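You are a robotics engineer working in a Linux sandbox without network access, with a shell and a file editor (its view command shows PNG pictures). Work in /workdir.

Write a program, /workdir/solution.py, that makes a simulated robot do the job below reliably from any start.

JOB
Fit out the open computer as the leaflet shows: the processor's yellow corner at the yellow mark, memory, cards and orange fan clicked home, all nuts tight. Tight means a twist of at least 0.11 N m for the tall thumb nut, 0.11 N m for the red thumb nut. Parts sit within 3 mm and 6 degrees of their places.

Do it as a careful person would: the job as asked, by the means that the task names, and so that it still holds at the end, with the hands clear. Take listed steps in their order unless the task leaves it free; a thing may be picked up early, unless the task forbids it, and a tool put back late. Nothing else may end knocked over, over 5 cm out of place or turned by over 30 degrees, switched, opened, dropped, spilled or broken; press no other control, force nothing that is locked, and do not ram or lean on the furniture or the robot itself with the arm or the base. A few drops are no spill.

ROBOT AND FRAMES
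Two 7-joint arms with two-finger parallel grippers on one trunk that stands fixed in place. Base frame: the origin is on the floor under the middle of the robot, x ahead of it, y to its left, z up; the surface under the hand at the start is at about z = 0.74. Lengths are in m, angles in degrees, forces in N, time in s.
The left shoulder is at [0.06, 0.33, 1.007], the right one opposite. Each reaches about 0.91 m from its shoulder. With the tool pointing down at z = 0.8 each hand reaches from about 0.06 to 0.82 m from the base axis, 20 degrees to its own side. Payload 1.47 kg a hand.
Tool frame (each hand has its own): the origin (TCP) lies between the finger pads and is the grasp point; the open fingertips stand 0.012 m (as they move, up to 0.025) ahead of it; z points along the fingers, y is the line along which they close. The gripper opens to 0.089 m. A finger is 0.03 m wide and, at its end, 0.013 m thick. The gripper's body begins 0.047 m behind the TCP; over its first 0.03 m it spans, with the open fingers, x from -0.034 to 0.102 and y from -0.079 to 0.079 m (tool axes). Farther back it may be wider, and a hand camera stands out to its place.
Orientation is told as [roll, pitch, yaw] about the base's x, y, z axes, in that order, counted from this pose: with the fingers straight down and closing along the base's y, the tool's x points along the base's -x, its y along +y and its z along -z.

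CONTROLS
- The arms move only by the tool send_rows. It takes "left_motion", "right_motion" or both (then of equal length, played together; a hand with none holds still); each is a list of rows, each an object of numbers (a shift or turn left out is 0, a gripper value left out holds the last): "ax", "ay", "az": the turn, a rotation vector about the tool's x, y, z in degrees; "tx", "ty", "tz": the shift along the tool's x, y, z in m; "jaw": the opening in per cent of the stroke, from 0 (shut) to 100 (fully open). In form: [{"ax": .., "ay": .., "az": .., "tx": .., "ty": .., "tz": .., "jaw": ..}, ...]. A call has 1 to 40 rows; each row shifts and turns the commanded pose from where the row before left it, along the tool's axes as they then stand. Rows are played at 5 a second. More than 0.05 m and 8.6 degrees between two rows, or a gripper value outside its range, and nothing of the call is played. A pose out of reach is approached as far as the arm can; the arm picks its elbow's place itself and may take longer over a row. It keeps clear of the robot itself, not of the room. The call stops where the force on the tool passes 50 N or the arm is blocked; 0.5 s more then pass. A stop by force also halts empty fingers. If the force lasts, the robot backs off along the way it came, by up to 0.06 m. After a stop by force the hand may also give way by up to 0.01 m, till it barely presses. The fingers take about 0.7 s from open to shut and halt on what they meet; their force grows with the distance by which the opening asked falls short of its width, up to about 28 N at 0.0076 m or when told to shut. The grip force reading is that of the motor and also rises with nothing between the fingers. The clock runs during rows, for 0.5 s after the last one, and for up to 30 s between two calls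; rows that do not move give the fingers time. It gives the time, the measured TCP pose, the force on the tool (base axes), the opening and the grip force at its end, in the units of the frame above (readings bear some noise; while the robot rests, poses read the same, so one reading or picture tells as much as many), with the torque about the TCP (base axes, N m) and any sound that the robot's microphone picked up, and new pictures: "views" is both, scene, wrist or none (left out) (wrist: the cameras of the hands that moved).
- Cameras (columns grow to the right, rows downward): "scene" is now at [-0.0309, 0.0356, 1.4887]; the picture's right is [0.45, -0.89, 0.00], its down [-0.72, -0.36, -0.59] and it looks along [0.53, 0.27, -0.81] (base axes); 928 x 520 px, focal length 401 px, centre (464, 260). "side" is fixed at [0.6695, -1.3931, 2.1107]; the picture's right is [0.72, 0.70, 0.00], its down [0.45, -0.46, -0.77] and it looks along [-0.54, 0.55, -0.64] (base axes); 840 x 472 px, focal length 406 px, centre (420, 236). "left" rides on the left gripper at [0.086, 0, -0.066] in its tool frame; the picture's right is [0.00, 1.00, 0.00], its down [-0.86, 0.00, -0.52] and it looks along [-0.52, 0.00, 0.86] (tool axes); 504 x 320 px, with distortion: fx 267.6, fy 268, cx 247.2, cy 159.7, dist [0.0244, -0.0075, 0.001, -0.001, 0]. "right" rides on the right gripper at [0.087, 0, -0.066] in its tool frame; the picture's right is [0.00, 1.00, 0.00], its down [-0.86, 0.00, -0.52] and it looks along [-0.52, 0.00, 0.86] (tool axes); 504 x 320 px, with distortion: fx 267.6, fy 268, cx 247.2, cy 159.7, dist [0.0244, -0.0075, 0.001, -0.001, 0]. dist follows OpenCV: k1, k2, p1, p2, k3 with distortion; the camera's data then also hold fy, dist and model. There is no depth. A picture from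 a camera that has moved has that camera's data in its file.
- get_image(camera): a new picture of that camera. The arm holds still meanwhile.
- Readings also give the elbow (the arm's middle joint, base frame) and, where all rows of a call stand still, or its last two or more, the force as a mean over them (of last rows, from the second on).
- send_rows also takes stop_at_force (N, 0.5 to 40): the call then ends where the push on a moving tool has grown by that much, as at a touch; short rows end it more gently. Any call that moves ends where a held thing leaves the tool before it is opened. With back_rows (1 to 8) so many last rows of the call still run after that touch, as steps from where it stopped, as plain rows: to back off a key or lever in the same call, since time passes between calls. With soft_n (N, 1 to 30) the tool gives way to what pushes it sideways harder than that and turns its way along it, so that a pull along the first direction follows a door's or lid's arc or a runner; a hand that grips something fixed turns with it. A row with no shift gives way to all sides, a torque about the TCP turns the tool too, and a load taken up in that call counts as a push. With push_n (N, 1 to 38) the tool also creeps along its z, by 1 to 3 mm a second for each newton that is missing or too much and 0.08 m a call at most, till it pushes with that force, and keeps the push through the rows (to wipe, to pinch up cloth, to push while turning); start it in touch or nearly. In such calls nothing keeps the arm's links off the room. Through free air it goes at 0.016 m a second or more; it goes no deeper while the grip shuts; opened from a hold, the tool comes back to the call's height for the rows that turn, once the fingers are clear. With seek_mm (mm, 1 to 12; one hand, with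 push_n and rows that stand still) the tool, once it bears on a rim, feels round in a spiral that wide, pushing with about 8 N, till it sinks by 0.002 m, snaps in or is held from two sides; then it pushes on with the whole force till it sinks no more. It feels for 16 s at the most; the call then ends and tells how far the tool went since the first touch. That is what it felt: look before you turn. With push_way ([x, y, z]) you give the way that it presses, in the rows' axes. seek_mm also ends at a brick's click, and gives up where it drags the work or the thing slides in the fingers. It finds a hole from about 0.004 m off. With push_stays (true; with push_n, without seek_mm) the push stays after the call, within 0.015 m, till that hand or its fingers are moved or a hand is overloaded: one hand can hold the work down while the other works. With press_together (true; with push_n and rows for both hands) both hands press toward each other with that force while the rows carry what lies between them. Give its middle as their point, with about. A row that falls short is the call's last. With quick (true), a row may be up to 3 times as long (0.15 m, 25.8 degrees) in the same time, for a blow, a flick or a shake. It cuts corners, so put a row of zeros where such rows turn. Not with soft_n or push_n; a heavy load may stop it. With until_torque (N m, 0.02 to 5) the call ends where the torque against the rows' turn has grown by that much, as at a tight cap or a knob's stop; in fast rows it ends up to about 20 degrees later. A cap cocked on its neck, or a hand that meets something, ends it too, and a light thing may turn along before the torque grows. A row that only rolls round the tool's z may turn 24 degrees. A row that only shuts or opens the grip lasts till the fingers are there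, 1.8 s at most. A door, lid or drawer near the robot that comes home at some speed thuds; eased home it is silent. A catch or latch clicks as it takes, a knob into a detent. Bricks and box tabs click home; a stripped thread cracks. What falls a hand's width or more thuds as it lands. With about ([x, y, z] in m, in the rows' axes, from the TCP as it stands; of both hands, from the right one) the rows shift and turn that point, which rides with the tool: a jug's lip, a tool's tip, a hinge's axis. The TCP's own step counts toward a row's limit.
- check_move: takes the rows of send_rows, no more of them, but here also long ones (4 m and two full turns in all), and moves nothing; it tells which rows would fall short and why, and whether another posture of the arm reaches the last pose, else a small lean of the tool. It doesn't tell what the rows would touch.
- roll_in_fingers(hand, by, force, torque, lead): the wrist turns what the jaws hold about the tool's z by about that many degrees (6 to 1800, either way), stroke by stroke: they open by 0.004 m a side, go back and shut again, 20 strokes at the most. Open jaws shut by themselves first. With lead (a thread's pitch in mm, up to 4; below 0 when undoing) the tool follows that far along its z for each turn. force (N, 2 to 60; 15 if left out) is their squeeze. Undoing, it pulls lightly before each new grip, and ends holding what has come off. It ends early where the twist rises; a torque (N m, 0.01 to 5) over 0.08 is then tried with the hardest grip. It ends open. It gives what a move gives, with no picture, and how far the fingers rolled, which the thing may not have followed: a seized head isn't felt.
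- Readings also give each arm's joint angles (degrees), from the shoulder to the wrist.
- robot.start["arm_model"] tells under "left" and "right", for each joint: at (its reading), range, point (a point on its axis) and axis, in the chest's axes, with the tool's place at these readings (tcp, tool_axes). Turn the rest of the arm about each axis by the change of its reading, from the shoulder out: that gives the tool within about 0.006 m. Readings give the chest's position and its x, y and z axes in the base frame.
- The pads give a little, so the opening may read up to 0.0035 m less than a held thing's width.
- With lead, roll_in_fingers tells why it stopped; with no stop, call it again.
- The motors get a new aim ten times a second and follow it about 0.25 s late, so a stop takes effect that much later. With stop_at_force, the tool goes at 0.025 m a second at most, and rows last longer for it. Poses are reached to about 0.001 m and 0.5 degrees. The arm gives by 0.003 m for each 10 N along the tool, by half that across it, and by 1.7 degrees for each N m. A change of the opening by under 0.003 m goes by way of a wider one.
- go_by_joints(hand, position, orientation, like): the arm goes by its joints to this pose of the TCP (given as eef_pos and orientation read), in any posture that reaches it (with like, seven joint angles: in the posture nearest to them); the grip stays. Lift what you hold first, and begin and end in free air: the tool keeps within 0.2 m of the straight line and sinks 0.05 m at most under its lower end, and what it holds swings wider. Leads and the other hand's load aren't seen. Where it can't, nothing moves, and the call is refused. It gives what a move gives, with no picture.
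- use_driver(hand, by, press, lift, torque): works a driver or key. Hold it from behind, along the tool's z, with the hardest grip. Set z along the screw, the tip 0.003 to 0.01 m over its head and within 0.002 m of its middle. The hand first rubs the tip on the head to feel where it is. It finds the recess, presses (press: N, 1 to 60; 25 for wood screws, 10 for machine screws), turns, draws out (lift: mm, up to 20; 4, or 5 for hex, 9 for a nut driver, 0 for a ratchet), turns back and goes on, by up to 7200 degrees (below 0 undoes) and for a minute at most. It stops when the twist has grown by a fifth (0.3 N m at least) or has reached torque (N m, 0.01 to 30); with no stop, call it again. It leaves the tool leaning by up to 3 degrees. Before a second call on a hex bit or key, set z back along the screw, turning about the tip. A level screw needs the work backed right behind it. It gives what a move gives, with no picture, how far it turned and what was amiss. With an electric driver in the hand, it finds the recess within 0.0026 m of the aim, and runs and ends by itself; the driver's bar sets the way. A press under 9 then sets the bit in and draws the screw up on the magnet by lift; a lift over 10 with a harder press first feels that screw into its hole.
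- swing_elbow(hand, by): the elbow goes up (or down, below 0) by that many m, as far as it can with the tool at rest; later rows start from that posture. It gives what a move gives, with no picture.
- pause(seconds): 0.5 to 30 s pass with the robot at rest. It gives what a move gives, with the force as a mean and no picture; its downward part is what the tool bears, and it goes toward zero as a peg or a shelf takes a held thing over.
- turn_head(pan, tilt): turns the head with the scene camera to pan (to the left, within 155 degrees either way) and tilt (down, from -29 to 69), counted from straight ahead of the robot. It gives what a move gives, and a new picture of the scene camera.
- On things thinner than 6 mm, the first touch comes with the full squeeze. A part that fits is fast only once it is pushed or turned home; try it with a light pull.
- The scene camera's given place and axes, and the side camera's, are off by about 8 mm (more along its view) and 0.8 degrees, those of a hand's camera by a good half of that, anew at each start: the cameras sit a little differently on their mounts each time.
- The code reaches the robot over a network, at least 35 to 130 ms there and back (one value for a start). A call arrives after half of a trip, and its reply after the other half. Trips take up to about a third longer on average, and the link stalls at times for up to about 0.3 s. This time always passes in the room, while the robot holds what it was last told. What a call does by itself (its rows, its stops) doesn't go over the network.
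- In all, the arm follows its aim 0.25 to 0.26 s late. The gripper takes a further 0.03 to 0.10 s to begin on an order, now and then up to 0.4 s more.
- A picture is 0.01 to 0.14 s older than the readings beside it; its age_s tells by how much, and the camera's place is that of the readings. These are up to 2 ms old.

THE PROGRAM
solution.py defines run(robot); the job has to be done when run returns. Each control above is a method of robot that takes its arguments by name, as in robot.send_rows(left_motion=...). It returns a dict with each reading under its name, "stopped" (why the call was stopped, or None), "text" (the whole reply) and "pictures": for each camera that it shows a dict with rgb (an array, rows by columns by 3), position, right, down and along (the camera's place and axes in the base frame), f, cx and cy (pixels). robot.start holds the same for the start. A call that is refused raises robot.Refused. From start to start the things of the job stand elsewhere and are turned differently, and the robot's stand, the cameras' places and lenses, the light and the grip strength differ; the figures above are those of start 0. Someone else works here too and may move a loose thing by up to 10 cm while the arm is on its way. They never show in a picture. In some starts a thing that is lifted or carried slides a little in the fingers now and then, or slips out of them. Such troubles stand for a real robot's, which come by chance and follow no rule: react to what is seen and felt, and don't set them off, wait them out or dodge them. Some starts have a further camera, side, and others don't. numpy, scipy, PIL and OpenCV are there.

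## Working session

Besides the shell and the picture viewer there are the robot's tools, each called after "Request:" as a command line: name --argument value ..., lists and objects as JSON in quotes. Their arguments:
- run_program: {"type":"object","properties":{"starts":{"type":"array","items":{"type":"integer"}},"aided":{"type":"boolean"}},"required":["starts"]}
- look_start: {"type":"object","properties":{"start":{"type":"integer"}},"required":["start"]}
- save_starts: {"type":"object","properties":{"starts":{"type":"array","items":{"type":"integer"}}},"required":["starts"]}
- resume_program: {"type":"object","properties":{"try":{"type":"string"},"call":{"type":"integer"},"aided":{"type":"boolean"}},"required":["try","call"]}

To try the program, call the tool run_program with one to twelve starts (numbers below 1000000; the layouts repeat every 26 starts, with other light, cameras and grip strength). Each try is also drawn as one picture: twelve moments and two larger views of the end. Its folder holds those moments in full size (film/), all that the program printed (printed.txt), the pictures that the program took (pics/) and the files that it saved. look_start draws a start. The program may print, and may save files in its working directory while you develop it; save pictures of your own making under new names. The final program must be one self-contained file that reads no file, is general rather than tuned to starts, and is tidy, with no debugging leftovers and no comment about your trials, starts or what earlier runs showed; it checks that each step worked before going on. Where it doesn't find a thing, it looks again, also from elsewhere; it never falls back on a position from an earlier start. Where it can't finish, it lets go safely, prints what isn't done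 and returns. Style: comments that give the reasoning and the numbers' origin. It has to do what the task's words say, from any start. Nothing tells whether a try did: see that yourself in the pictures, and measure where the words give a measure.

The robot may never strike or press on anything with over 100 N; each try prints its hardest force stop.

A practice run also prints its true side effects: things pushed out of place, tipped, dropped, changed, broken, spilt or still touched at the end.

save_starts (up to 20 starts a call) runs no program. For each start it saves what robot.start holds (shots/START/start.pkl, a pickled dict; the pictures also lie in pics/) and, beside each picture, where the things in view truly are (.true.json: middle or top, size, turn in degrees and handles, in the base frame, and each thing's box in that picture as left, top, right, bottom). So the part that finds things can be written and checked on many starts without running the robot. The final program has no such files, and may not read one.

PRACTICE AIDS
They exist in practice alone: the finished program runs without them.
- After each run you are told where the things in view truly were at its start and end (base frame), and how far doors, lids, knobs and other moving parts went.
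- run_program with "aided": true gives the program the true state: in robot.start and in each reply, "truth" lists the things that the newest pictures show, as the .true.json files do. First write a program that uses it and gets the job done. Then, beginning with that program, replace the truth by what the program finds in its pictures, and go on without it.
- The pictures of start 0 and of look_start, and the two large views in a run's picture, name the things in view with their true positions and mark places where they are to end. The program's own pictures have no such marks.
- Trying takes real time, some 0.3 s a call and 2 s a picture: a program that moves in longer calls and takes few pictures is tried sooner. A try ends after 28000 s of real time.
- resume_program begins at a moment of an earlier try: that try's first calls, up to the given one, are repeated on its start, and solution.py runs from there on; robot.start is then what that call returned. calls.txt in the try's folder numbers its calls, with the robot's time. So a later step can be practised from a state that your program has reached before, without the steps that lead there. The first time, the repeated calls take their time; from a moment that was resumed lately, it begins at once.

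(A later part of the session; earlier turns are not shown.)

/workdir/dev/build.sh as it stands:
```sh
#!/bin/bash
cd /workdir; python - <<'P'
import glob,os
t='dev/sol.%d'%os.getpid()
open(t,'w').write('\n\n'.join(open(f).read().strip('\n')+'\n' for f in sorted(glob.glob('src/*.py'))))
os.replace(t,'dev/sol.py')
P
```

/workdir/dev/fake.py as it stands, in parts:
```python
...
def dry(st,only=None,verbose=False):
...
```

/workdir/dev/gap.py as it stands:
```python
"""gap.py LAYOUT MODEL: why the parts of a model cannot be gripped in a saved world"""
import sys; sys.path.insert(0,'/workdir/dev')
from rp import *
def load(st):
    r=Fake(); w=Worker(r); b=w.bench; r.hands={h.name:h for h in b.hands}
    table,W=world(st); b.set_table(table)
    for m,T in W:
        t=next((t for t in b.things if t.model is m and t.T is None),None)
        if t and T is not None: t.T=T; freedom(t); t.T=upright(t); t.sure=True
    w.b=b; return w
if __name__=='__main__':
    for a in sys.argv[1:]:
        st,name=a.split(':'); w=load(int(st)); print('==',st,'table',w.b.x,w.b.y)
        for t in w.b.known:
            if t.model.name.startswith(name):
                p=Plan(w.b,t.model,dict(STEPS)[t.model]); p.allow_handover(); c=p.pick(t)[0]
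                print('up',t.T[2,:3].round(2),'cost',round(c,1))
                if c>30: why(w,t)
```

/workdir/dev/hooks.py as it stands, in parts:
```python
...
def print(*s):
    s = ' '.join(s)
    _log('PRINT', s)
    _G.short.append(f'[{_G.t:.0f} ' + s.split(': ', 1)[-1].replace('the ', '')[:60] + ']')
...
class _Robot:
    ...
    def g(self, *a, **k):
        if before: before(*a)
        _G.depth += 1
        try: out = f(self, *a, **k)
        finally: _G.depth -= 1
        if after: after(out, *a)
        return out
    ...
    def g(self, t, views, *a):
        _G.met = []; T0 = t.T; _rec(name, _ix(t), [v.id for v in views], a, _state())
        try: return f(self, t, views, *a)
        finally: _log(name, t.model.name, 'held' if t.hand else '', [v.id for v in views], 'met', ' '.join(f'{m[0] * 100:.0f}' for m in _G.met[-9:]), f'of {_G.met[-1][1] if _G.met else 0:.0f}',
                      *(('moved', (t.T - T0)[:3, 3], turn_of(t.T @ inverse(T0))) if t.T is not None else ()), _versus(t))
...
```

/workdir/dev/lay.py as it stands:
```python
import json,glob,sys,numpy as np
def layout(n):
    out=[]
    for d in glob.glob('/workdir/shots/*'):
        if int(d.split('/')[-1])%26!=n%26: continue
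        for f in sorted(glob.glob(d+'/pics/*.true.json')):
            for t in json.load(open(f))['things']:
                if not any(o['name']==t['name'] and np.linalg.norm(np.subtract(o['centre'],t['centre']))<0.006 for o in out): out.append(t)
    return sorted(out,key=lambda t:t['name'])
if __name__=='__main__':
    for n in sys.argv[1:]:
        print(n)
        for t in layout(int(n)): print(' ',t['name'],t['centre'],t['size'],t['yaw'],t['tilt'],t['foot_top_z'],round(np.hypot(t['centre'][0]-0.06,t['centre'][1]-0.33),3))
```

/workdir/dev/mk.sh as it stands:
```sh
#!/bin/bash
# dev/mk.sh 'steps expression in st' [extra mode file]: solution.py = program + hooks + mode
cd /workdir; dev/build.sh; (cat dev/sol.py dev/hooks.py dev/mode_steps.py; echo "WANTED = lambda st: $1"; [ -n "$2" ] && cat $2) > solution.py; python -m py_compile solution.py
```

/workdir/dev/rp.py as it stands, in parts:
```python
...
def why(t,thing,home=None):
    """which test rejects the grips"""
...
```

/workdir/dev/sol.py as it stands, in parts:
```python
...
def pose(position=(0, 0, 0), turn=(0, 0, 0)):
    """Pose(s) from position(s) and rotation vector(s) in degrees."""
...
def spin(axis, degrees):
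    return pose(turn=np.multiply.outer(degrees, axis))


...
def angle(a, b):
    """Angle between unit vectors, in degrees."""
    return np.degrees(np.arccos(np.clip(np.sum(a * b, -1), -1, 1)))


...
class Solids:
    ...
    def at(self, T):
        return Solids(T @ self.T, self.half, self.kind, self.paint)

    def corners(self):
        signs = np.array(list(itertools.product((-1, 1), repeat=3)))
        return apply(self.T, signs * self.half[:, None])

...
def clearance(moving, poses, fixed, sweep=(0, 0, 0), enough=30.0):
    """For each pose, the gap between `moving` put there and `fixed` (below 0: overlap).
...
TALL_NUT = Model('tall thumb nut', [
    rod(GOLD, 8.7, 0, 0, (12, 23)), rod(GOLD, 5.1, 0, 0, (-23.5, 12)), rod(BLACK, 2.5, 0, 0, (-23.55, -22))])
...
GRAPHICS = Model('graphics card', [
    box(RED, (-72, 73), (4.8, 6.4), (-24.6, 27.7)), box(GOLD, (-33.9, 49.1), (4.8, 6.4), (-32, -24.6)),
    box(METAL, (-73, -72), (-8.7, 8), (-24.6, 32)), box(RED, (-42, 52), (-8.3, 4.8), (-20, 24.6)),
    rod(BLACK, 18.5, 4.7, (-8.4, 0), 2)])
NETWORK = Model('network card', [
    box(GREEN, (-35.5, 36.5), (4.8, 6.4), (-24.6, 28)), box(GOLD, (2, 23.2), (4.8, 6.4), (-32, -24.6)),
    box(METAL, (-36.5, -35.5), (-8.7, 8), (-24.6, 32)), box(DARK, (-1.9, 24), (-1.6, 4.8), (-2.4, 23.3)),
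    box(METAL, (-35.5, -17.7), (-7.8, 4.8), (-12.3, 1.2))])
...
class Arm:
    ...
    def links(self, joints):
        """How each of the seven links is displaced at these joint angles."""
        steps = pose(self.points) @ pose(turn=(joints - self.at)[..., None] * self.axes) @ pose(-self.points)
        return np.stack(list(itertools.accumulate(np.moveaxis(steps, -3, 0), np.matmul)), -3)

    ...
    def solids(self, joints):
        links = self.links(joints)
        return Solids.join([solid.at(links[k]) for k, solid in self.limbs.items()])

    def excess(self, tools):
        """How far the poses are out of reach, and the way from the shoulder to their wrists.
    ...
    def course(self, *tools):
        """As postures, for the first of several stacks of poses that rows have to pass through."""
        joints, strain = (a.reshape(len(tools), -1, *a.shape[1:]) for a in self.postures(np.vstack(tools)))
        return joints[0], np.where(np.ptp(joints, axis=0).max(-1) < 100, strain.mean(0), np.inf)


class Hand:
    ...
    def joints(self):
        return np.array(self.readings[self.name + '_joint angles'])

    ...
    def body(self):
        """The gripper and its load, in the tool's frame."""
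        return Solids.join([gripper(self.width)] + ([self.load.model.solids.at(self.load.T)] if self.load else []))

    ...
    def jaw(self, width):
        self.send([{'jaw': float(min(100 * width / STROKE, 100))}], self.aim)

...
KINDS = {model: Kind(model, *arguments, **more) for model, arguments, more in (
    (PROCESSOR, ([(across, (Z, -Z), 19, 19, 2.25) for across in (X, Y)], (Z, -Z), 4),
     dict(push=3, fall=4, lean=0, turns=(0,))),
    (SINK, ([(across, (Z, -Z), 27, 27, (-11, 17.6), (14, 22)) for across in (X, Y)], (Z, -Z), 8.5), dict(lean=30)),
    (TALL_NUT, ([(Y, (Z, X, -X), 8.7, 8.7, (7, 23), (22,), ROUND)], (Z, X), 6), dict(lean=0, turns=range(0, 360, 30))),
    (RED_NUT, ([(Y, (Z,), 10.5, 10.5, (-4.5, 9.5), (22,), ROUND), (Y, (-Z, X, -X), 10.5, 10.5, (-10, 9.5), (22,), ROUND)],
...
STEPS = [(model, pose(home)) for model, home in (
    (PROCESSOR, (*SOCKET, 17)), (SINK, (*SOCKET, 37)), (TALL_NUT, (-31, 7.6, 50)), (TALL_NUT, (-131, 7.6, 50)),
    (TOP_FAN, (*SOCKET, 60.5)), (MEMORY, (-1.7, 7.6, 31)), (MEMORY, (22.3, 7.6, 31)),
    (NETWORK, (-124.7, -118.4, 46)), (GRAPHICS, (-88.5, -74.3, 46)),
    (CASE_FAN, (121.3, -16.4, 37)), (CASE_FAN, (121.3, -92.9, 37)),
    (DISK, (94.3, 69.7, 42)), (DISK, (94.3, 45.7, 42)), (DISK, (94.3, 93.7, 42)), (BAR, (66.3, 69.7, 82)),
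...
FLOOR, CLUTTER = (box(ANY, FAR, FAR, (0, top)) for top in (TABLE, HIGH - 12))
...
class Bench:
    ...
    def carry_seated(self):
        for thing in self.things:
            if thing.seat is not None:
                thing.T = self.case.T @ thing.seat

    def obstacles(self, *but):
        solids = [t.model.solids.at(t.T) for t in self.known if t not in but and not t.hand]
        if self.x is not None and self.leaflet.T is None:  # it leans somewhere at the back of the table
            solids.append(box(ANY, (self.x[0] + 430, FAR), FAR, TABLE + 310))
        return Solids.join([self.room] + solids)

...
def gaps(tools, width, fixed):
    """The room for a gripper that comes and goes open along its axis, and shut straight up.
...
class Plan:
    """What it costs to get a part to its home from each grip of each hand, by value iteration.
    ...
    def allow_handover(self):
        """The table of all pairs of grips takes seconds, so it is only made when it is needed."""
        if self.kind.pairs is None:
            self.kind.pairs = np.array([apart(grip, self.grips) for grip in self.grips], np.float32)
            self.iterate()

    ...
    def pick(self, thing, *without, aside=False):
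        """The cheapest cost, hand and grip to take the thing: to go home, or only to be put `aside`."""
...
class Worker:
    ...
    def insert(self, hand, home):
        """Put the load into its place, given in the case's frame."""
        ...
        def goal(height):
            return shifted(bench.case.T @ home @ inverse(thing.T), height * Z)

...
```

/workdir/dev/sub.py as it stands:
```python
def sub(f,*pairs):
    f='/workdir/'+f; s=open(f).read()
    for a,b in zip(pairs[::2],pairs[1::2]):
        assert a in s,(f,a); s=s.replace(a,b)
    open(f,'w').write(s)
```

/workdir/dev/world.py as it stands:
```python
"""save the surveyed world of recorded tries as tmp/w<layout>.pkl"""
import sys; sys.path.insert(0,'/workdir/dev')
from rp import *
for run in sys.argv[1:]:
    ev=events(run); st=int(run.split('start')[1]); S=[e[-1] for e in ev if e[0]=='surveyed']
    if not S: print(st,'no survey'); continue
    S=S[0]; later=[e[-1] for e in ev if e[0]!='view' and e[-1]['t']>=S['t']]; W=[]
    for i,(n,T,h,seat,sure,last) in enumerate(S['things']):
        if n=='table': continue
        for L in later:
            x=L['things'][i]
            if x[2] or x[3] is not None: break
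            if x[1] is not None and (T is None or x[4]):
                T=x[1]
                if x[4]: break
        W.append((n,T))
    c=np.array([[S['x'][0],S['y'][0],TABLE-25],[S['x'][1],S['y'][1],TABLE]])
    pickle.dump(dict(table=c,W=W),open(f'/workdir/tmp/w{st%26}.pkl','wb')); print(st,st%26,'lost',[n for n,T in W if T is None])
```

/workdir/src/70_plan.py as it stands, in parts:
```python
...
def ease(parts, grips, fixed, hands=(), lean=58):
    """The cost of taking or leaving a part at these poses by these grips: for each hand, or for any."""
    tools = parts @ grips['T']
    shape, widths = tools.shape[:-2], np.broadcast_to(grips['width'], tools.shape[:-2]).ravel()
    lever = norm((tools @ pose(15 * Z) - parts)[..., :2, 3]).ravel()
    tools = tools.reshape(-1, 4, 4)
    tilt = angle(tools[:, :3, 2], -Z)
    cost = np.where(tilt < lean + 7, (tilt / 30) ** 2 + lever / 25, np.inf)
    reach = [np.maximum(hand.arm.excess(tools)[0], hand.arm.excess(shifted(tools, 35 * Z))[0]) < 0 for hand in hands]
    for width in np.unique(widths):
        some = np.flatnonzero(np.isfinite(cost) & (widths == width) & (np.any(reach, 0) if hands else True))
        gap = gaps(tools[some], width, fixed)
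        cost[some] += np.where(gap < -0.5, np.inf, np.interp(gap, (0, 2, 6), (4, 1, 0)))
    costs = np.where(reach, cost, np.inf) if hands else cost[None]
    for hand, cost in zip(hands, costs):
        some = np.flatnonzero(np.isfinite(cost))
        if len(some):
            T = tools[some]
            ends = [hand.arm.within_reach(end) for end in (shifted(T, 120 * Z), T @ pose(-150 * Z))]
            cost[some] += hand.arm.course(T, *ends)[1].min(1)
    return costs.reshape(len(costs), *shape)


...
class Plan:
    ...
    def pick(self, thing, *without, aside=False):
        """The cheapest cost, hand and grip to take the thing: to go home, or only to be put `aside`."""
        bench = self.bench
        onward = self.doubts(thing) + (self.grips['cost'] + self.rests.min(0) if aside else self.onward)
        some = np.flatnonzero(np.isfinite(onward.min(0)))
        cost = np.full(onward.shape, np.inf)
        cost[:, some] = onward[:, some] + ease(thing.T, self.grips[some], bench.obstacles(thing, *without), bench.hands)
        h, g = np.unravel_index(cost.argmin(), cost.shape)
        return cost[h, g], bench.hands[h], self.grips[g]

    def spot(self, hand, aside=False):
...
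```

```bash
cd /workdir && cat > tmp/t13.py <<'E'
import sys; sys.path.insert(0,'/workdir/dev')
from gap import *
w=load(7); b=w.b
t=[t for t in b.known if t.model is TALL_NUT and t.T[0,3]>800][0]; g=KINDS[TALL_NUT].grips; T0=t.T
others=[('room%d'%i,b.room[i:i+1]) for i in range(len(b.room))]+[(o.model.name,o.model.solids.at(o.T)) for o in b.known if o is not t]
rows=[]
for s in range(0,30,5):
    T=T0@spin(Z,s)@g['T']
    for h in b.hands:
        ex=h.arm.excess(T)[0]
        for k in np.flatnonzero((ex<6)&(T[:,2,2]<-.05)):
            gs=sorted((gaps(T[k:k+1],17.4,x)[0],n) for n,x in others)
            rows.append((gs[0][0],h.name,ex[k],angle(T[k,:3,2],-Z),np.degrees(np.arctan2(T[k,1,2],T[k,0,2])),T[k,2,0]>0,gs[:2]))
for r in sorted(rows,key=lambda r:-r[0])[:14]: print(r[1],'ex %.0f tilt %.0f az %.0f camup %d'%r[2:6],[(round(float(a),1),n) for a,n in r[6]])
print(b.room.corners()[:,[0,-1]].reshape(-1,6))
E
python tmp/t13.py
```

```text
left ex -0 tilt 60 az 18 camup 1 [(8.0, 'case'), (8.0, 'case fan')]
left ex -3 tilt 75 az 18 camup 1 [(8.0, 'case'), (8.0, 'case fan')]
left ex -12 tilt 75 az 13 camup 1 [(3.6, 'leaflet'), (7.2, 'case')]
left ex -9 tilt 60 az 13 camup 1 [(2.1, 'leaflet'), (8.0, 'case')]
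left ex -0 tilt 60 az 13 camup 1 [(-1.4, 'leaflet'), (4.1, 'room3')]
left ex -0 tilt 60 az 13 camup 0 [(-3.0, 'room0'), (-3.0, 'table')]
left ex -16 tilt 60 az 8 camup 1 [(-4.1, 'leaflet'), (8.0, 'case')]
left ex -18 tilt 75 az 8 camup 1 [(-5.2, 'case'), (-3.2, 'leaflet')]
left ex 0 tilt 45 az 8 camup 0 [(-5.8, 'leaflet'), (8.0, 'case')]
left ex 0 tilt 45 az 8 camup 1 [(-5.8, 'leaflet'), (8.0, 'case')]
left ex -6 tilt 60 az 8 camup 0 [(-6.4, 'leaflet'), (-3.0, 'table')]
left ex -6 tilt 60 az 8 camup 1 [(-6.4, 'leaflet'), (5.3, 'room3')]
left ex -20 tilt 60 az 3 camup 1 [(-10.0, 'leaflet'), (8.0, 'case')]
left ex -5 tilt 45 az 3 camup 0 [(-10.8, 'leaflet'), (8.0, 'case')]
[[-3000.   -3000.       0.    3000.    3000.     740.  ]
 [  -14.13   255.02     0.     135.87   405.02   900.  ]
 [  -13.87  -404.98     0.     136.13  -254.98   900.  ]
 [  922.   -3000.   -3000.    3000.    3000.    3000.  ]
 [-3000.     770.   -3000.    3000.    3000.    3000.  ]
 [-3000.     420.    -900.     196.    3000.     900.  ]
 [-3000.   -3000.    -752.    3000.    -239.     752.  ]
 [  641.   -3000.    -805.    3000.    -199.     805.  ]
 [  661.   -3000.    -975.    3000.    -224.     975.  ]]
```

Request:
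look_start --start 7

```text
time_s: 0.0
left_eef_pos: [0.3417, 0.3131, 1.1172]
left_orientation: [0.0, 0.0, 0.0]
left_force: [0.8, -0.4, -0.2]
left_ft_torque: [-0.02, 0.03, 0.0]
left_width: 0.0887
left_finger_force: 0.1
left_joint angles: [58.4, -47.7, -31.1, 123.0, -22.8, 99.5, -147.6]
left_elbow: [-0.0166, 0.504, 1.2386]
right_eef_pos: [0.4612, -0.0281, 1.115]
right_orientation: [-0.1, 0.0, 0.0]
right_force: [0.4, 0.7, -0.1]
right_ft_torque: [-0.01, -0.02, 0.02]
right_width: 0.0887
right_finger_force: 0.0
right_joint angles: [28.2, 6.1, 9.5, 85.4, -1.0, 88.5, -142.2]
right_elbow: [0.1259, -0.279, 1.2945]
chest position: [-0.0003, 0.0003, 1.0064]
chest axes: [[1.0, 0.0, 0.0], [0.0, 1.0, 0.0], [0.0, 0.0, 1.0]]
pictures: runs/021_start7/pics/000_scene.png, runs/021_start7/pics/000_right.png, runs/021_start7/pics/000_left.png, runs/021_start7/pics/000_side.png
```

```bash
cd /workdir && python - <<'E'
import sys; sys.path.insert(0,'/workdir/dev')
from sub import sub
sub('src/70_plan.py', '''        cost = np.full(onward.shape, np.inf)
        cost[:, some] = onward[:, some] + ease(thing.T, self.grips[some], bench.obstacles(thing, *without), bench.hands)
        h, g = np.unravel_index(cost.argmin(), cost.shape)
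        return cost[h, g], bench.hands[h], self.grips[g]
''','''        grips = np.tile(self.grips[some], (6 if self.kind.round else 1, 1))  # a nut can be gripped at any spin
        grips['T'] = spin(Z, 5 * np.arange(len(grips))[:, None]) @ grips['T']
        cost = onward[:, None, some] + ease(thing.T, grips, bench.obstacles(thing, *without), bench.hands)
        h, *g = np.unravel_index(cost.argmin(), cost.shape)
        return cost.min(), bench.hands[h], grips[tuple(g)]
''')
E
dev/build.sh; cat > tmp/t14.py <<'E'
import sys; sys.path.insert(0,'/workdir/dev')
from fake import *
dry(7,[2,3]); dry(5,[14,15,16]); dry(10,[7,8])
E
time python tmp/t14.py; for s in 2 17 21 22; do python dev/lay.py $s | grep -i "nut\|peg\|^[0-9]" | cut -c1-110; done
```

```text
7 cpu 5 t 456 go 17  tall:Li tall:L60v60 tall:Li
5 cpu 5 t 421 go 11  clam:Li red:L3i red:Li
10 cpu 22 t 96 go 8  netw:L5>R45i30 grap:L47[there is no free way for the arm] grap:L47 grap:L47 FAIL(graphics card) 
2
  tall thumb nut [0.748, 0.131, 0.773] [0.018, 0.018, 0.047] 35.0 0 [0.75, 0.797] 0.716
  tall thumb nut [0.877, -0.01, 0.763] [0.018, 0.018, 0.047] 26.0 0 [0.74, 0.787] 0.885
17
  tall thumb nut [0.76, 0.209, 0.763] [0.018, 0.018, 0.047] -42.0 0 [0.74, 0.787] 0.71
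  tall thumb nut [0.706, 0.025, 0.763] [0.018, 0.018, 0.047] 49.0 0 [0.74, 0.787] 0.714
21
  tall thumb nut [0.64, 0.208, 0.763] [0.018, 0.018, 0.047] 124.0 0 [0.74, 0.787] 0.593
  tall thumb nut [0.761, -0.027, 0.763] [0.018, 0.018, 0.047] 52.0 0 [0.74, 0.787] 0.787
22
  tall thumb nut [0.556, 0.045, 0.763] [0.018, 0.018, 0.047] 68.0 0 [0.74, 0.787] 0.572
  tall thumb nut [0.562, -0.056, 0.763] [0.018, 0.018, 0.047] 121.0 0 [0.74, 0.787] 0.633
real	0m36.069s
user	0m35.319s
sys	0m0.900s
```

```bash
cd /workdir && cat > tmp/t15.py <<'E'
import sys; sys.path.insert(0,'/workdir/dev')
from gap import *
w=load(10); b=w.b; t=[t for t in b.known if t.model is GRAPHICS][0]
n=[t for t in b.known if t.model is NETWORK][0]; n.seat=STEPS[7][1]; b.carry_seated()
p=Plan(b,GRAPHICS,dict(STEPS)[GRAPHICS]); p.allow_handover(); c,h,g=p.pick(t); goal=t.T@g['T']; print(c,h.name,t.T[:3,3],t.T[2,:3]*100,goal[:3,3],goal[:3,2]*100,goal[:3,0]*100,g['width'],b.x,b.y)
w.bench.robot.w[h.name]=g['width']+10; h.jaw(g['width']+10)
gate=b.gate(h,goal@pose(-65*Z),-goal[:3,2]); print(gate[:3,3]); print(h.arm.course(gate[None],goal[None]))
q=h.arm.course(gate[None],goal[None])[0][0]
for i in range(len(b.room)): print(i,clearance(h.body(),gate,b.room[i:i+1]),[clearance(h.arm.solids(x),np.eye(4),b.room[i:i+1])[0].round() for x in q])
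print(clearance(h.body(),gate,CLUTTER),[clearance(h.arm.solids(x)[1:],np.eye(4),CLUTTER)[0].round() for x in q])
why(w,t)
E
python tmp/t15.py
```

```text
25.257201095506034 left [503.38 663.18 755.51] [-1.92 93.95 34.2 ] [481.54 672.2  775.55] [ 69.86 -22.9  -67.79] [71.51 25.52 65.08] 59.7 [250. 834.] [-106.  806.]
[352.31 714.56 900.94]
(array([[[-70.98,   8.93,   0.  , 125.99,  57.28,  60.9 , -98.13],
        [-94.9 ,   9.7 ,  25.  , 126.4 ,  53.94,  57.89, -96.19],
        [-47.13,   9.89, -25.  , 125.6 ,  60.46,  64.06, -99.89]]]), array([[0.13, 0.25, 0.5 ]]))
0 [30.] [np.float64(30.0), np.float64(30.0), np.float64(30.0)]
1 [30.] [np.float64(24.0), np.float64(22.0), np.float64(26.0)]
2 [30.] [np.float64(30.0), np.float64(30.0), np.float64(30.0)]
3 [30.] [np.float64(30.0), np.float64(30.0), np.float64(30.0)]
4 [-0.55] [np.float64(-13.0), np.float64(-12.0), np.float64(-14.0)]
5 [30.] [np.float64(30.0), np.float64(30.0), np.float64(30.0)]
6 [30.] [np.float64(30.0), np.float64(30.0), np.float64(30.0)]
7 [30.] [np.float64(30.0), np.float64(30.0), np.float64(30.0)]
8 [30.] [np.float64(30.0), np.float64(30.0), np.float64(30.0)]
[16.] [np.float64(30.0), np.float64(30.0), np.float64(30.0)]
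graphics card at [503.38 663.18 755.51] grips 586 finite onward [586 586] finite inserts [147  77] min [0.2  1.12]
  tilt 47 excess [-227.  377.] gap 0.5 room0 onward [20.2 20. ] w 59.7
  tilt 47 excess [-227.  377.] gap 0.5 room0 onward [20.2 20. ] w 59.7
  tilt 47 excess [-211.  384.] gap 0.0 room0 onward [23.9 20.9] w 59.7
  tilt 47 excess [-211.  384.] gap 0.0 room0 onward [23.9 22.3] w 59.7
  tilt 47 excess [-242.  370.] gap 1.0 room0 onward [20.  19.5] w 59.7
  tilt 47 excess [-242.  370.] gap 1.0 room0 onward [20.  19.5] w 59.7
  tilt 47 excess [-227.  377.] gap 0.1 room0 onward [19.3 19.1] w 59.7
  tilt 47 excess [-227.  377.] gap 0.1 room0 onward [19.3 19.1] w 59.7
```

```bash
cd /workdir && python - <<'E'
import sys; sys.path.insert(0,'/workdir/dev')
from sub import sub
sub('src/70_plan.py', '''            cost[some] += hand.arm.course(T, *ends)[1].min(1)
''','''            joints, strain = hand.arm.course(T, *ends)
            wrists = hand.arm.links(joints[:, 0])[:, 5]
            cost[some] += np.where(clearance(hand.arm.limbs[5], wrists, fixed, -200 * T[:, :3, 2], 8) < 8, np.inf, strain.min(1))
''')
E
dev/build.sh; cat > tmp/t14.py <<'E'
import sys; sys.path.insert(0,'/workdir/dev')
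from fake import *
dry(7,[2,3]); dry(10,[7,8])
E
time python tmp/t14.py; python dev/gap.py 10:graph
```

```text
7 cpu 7 t 457 go 16  tall:Li tall:L60v60 tall:Li
10 cpu 22 t 183 go 17  netw:L5>R45i30 grap:L61>R55i15
== 10 table [250. 834.] [-106.  806.]
up [-0.02  0.94  0.34] cost 28.4
real	0m34.312s
user	0m33.166s
sys	0m1.308s
```

```bash
cd /workdir && dev/mk.sh 'range(18)'
```

```text
(no output)
```

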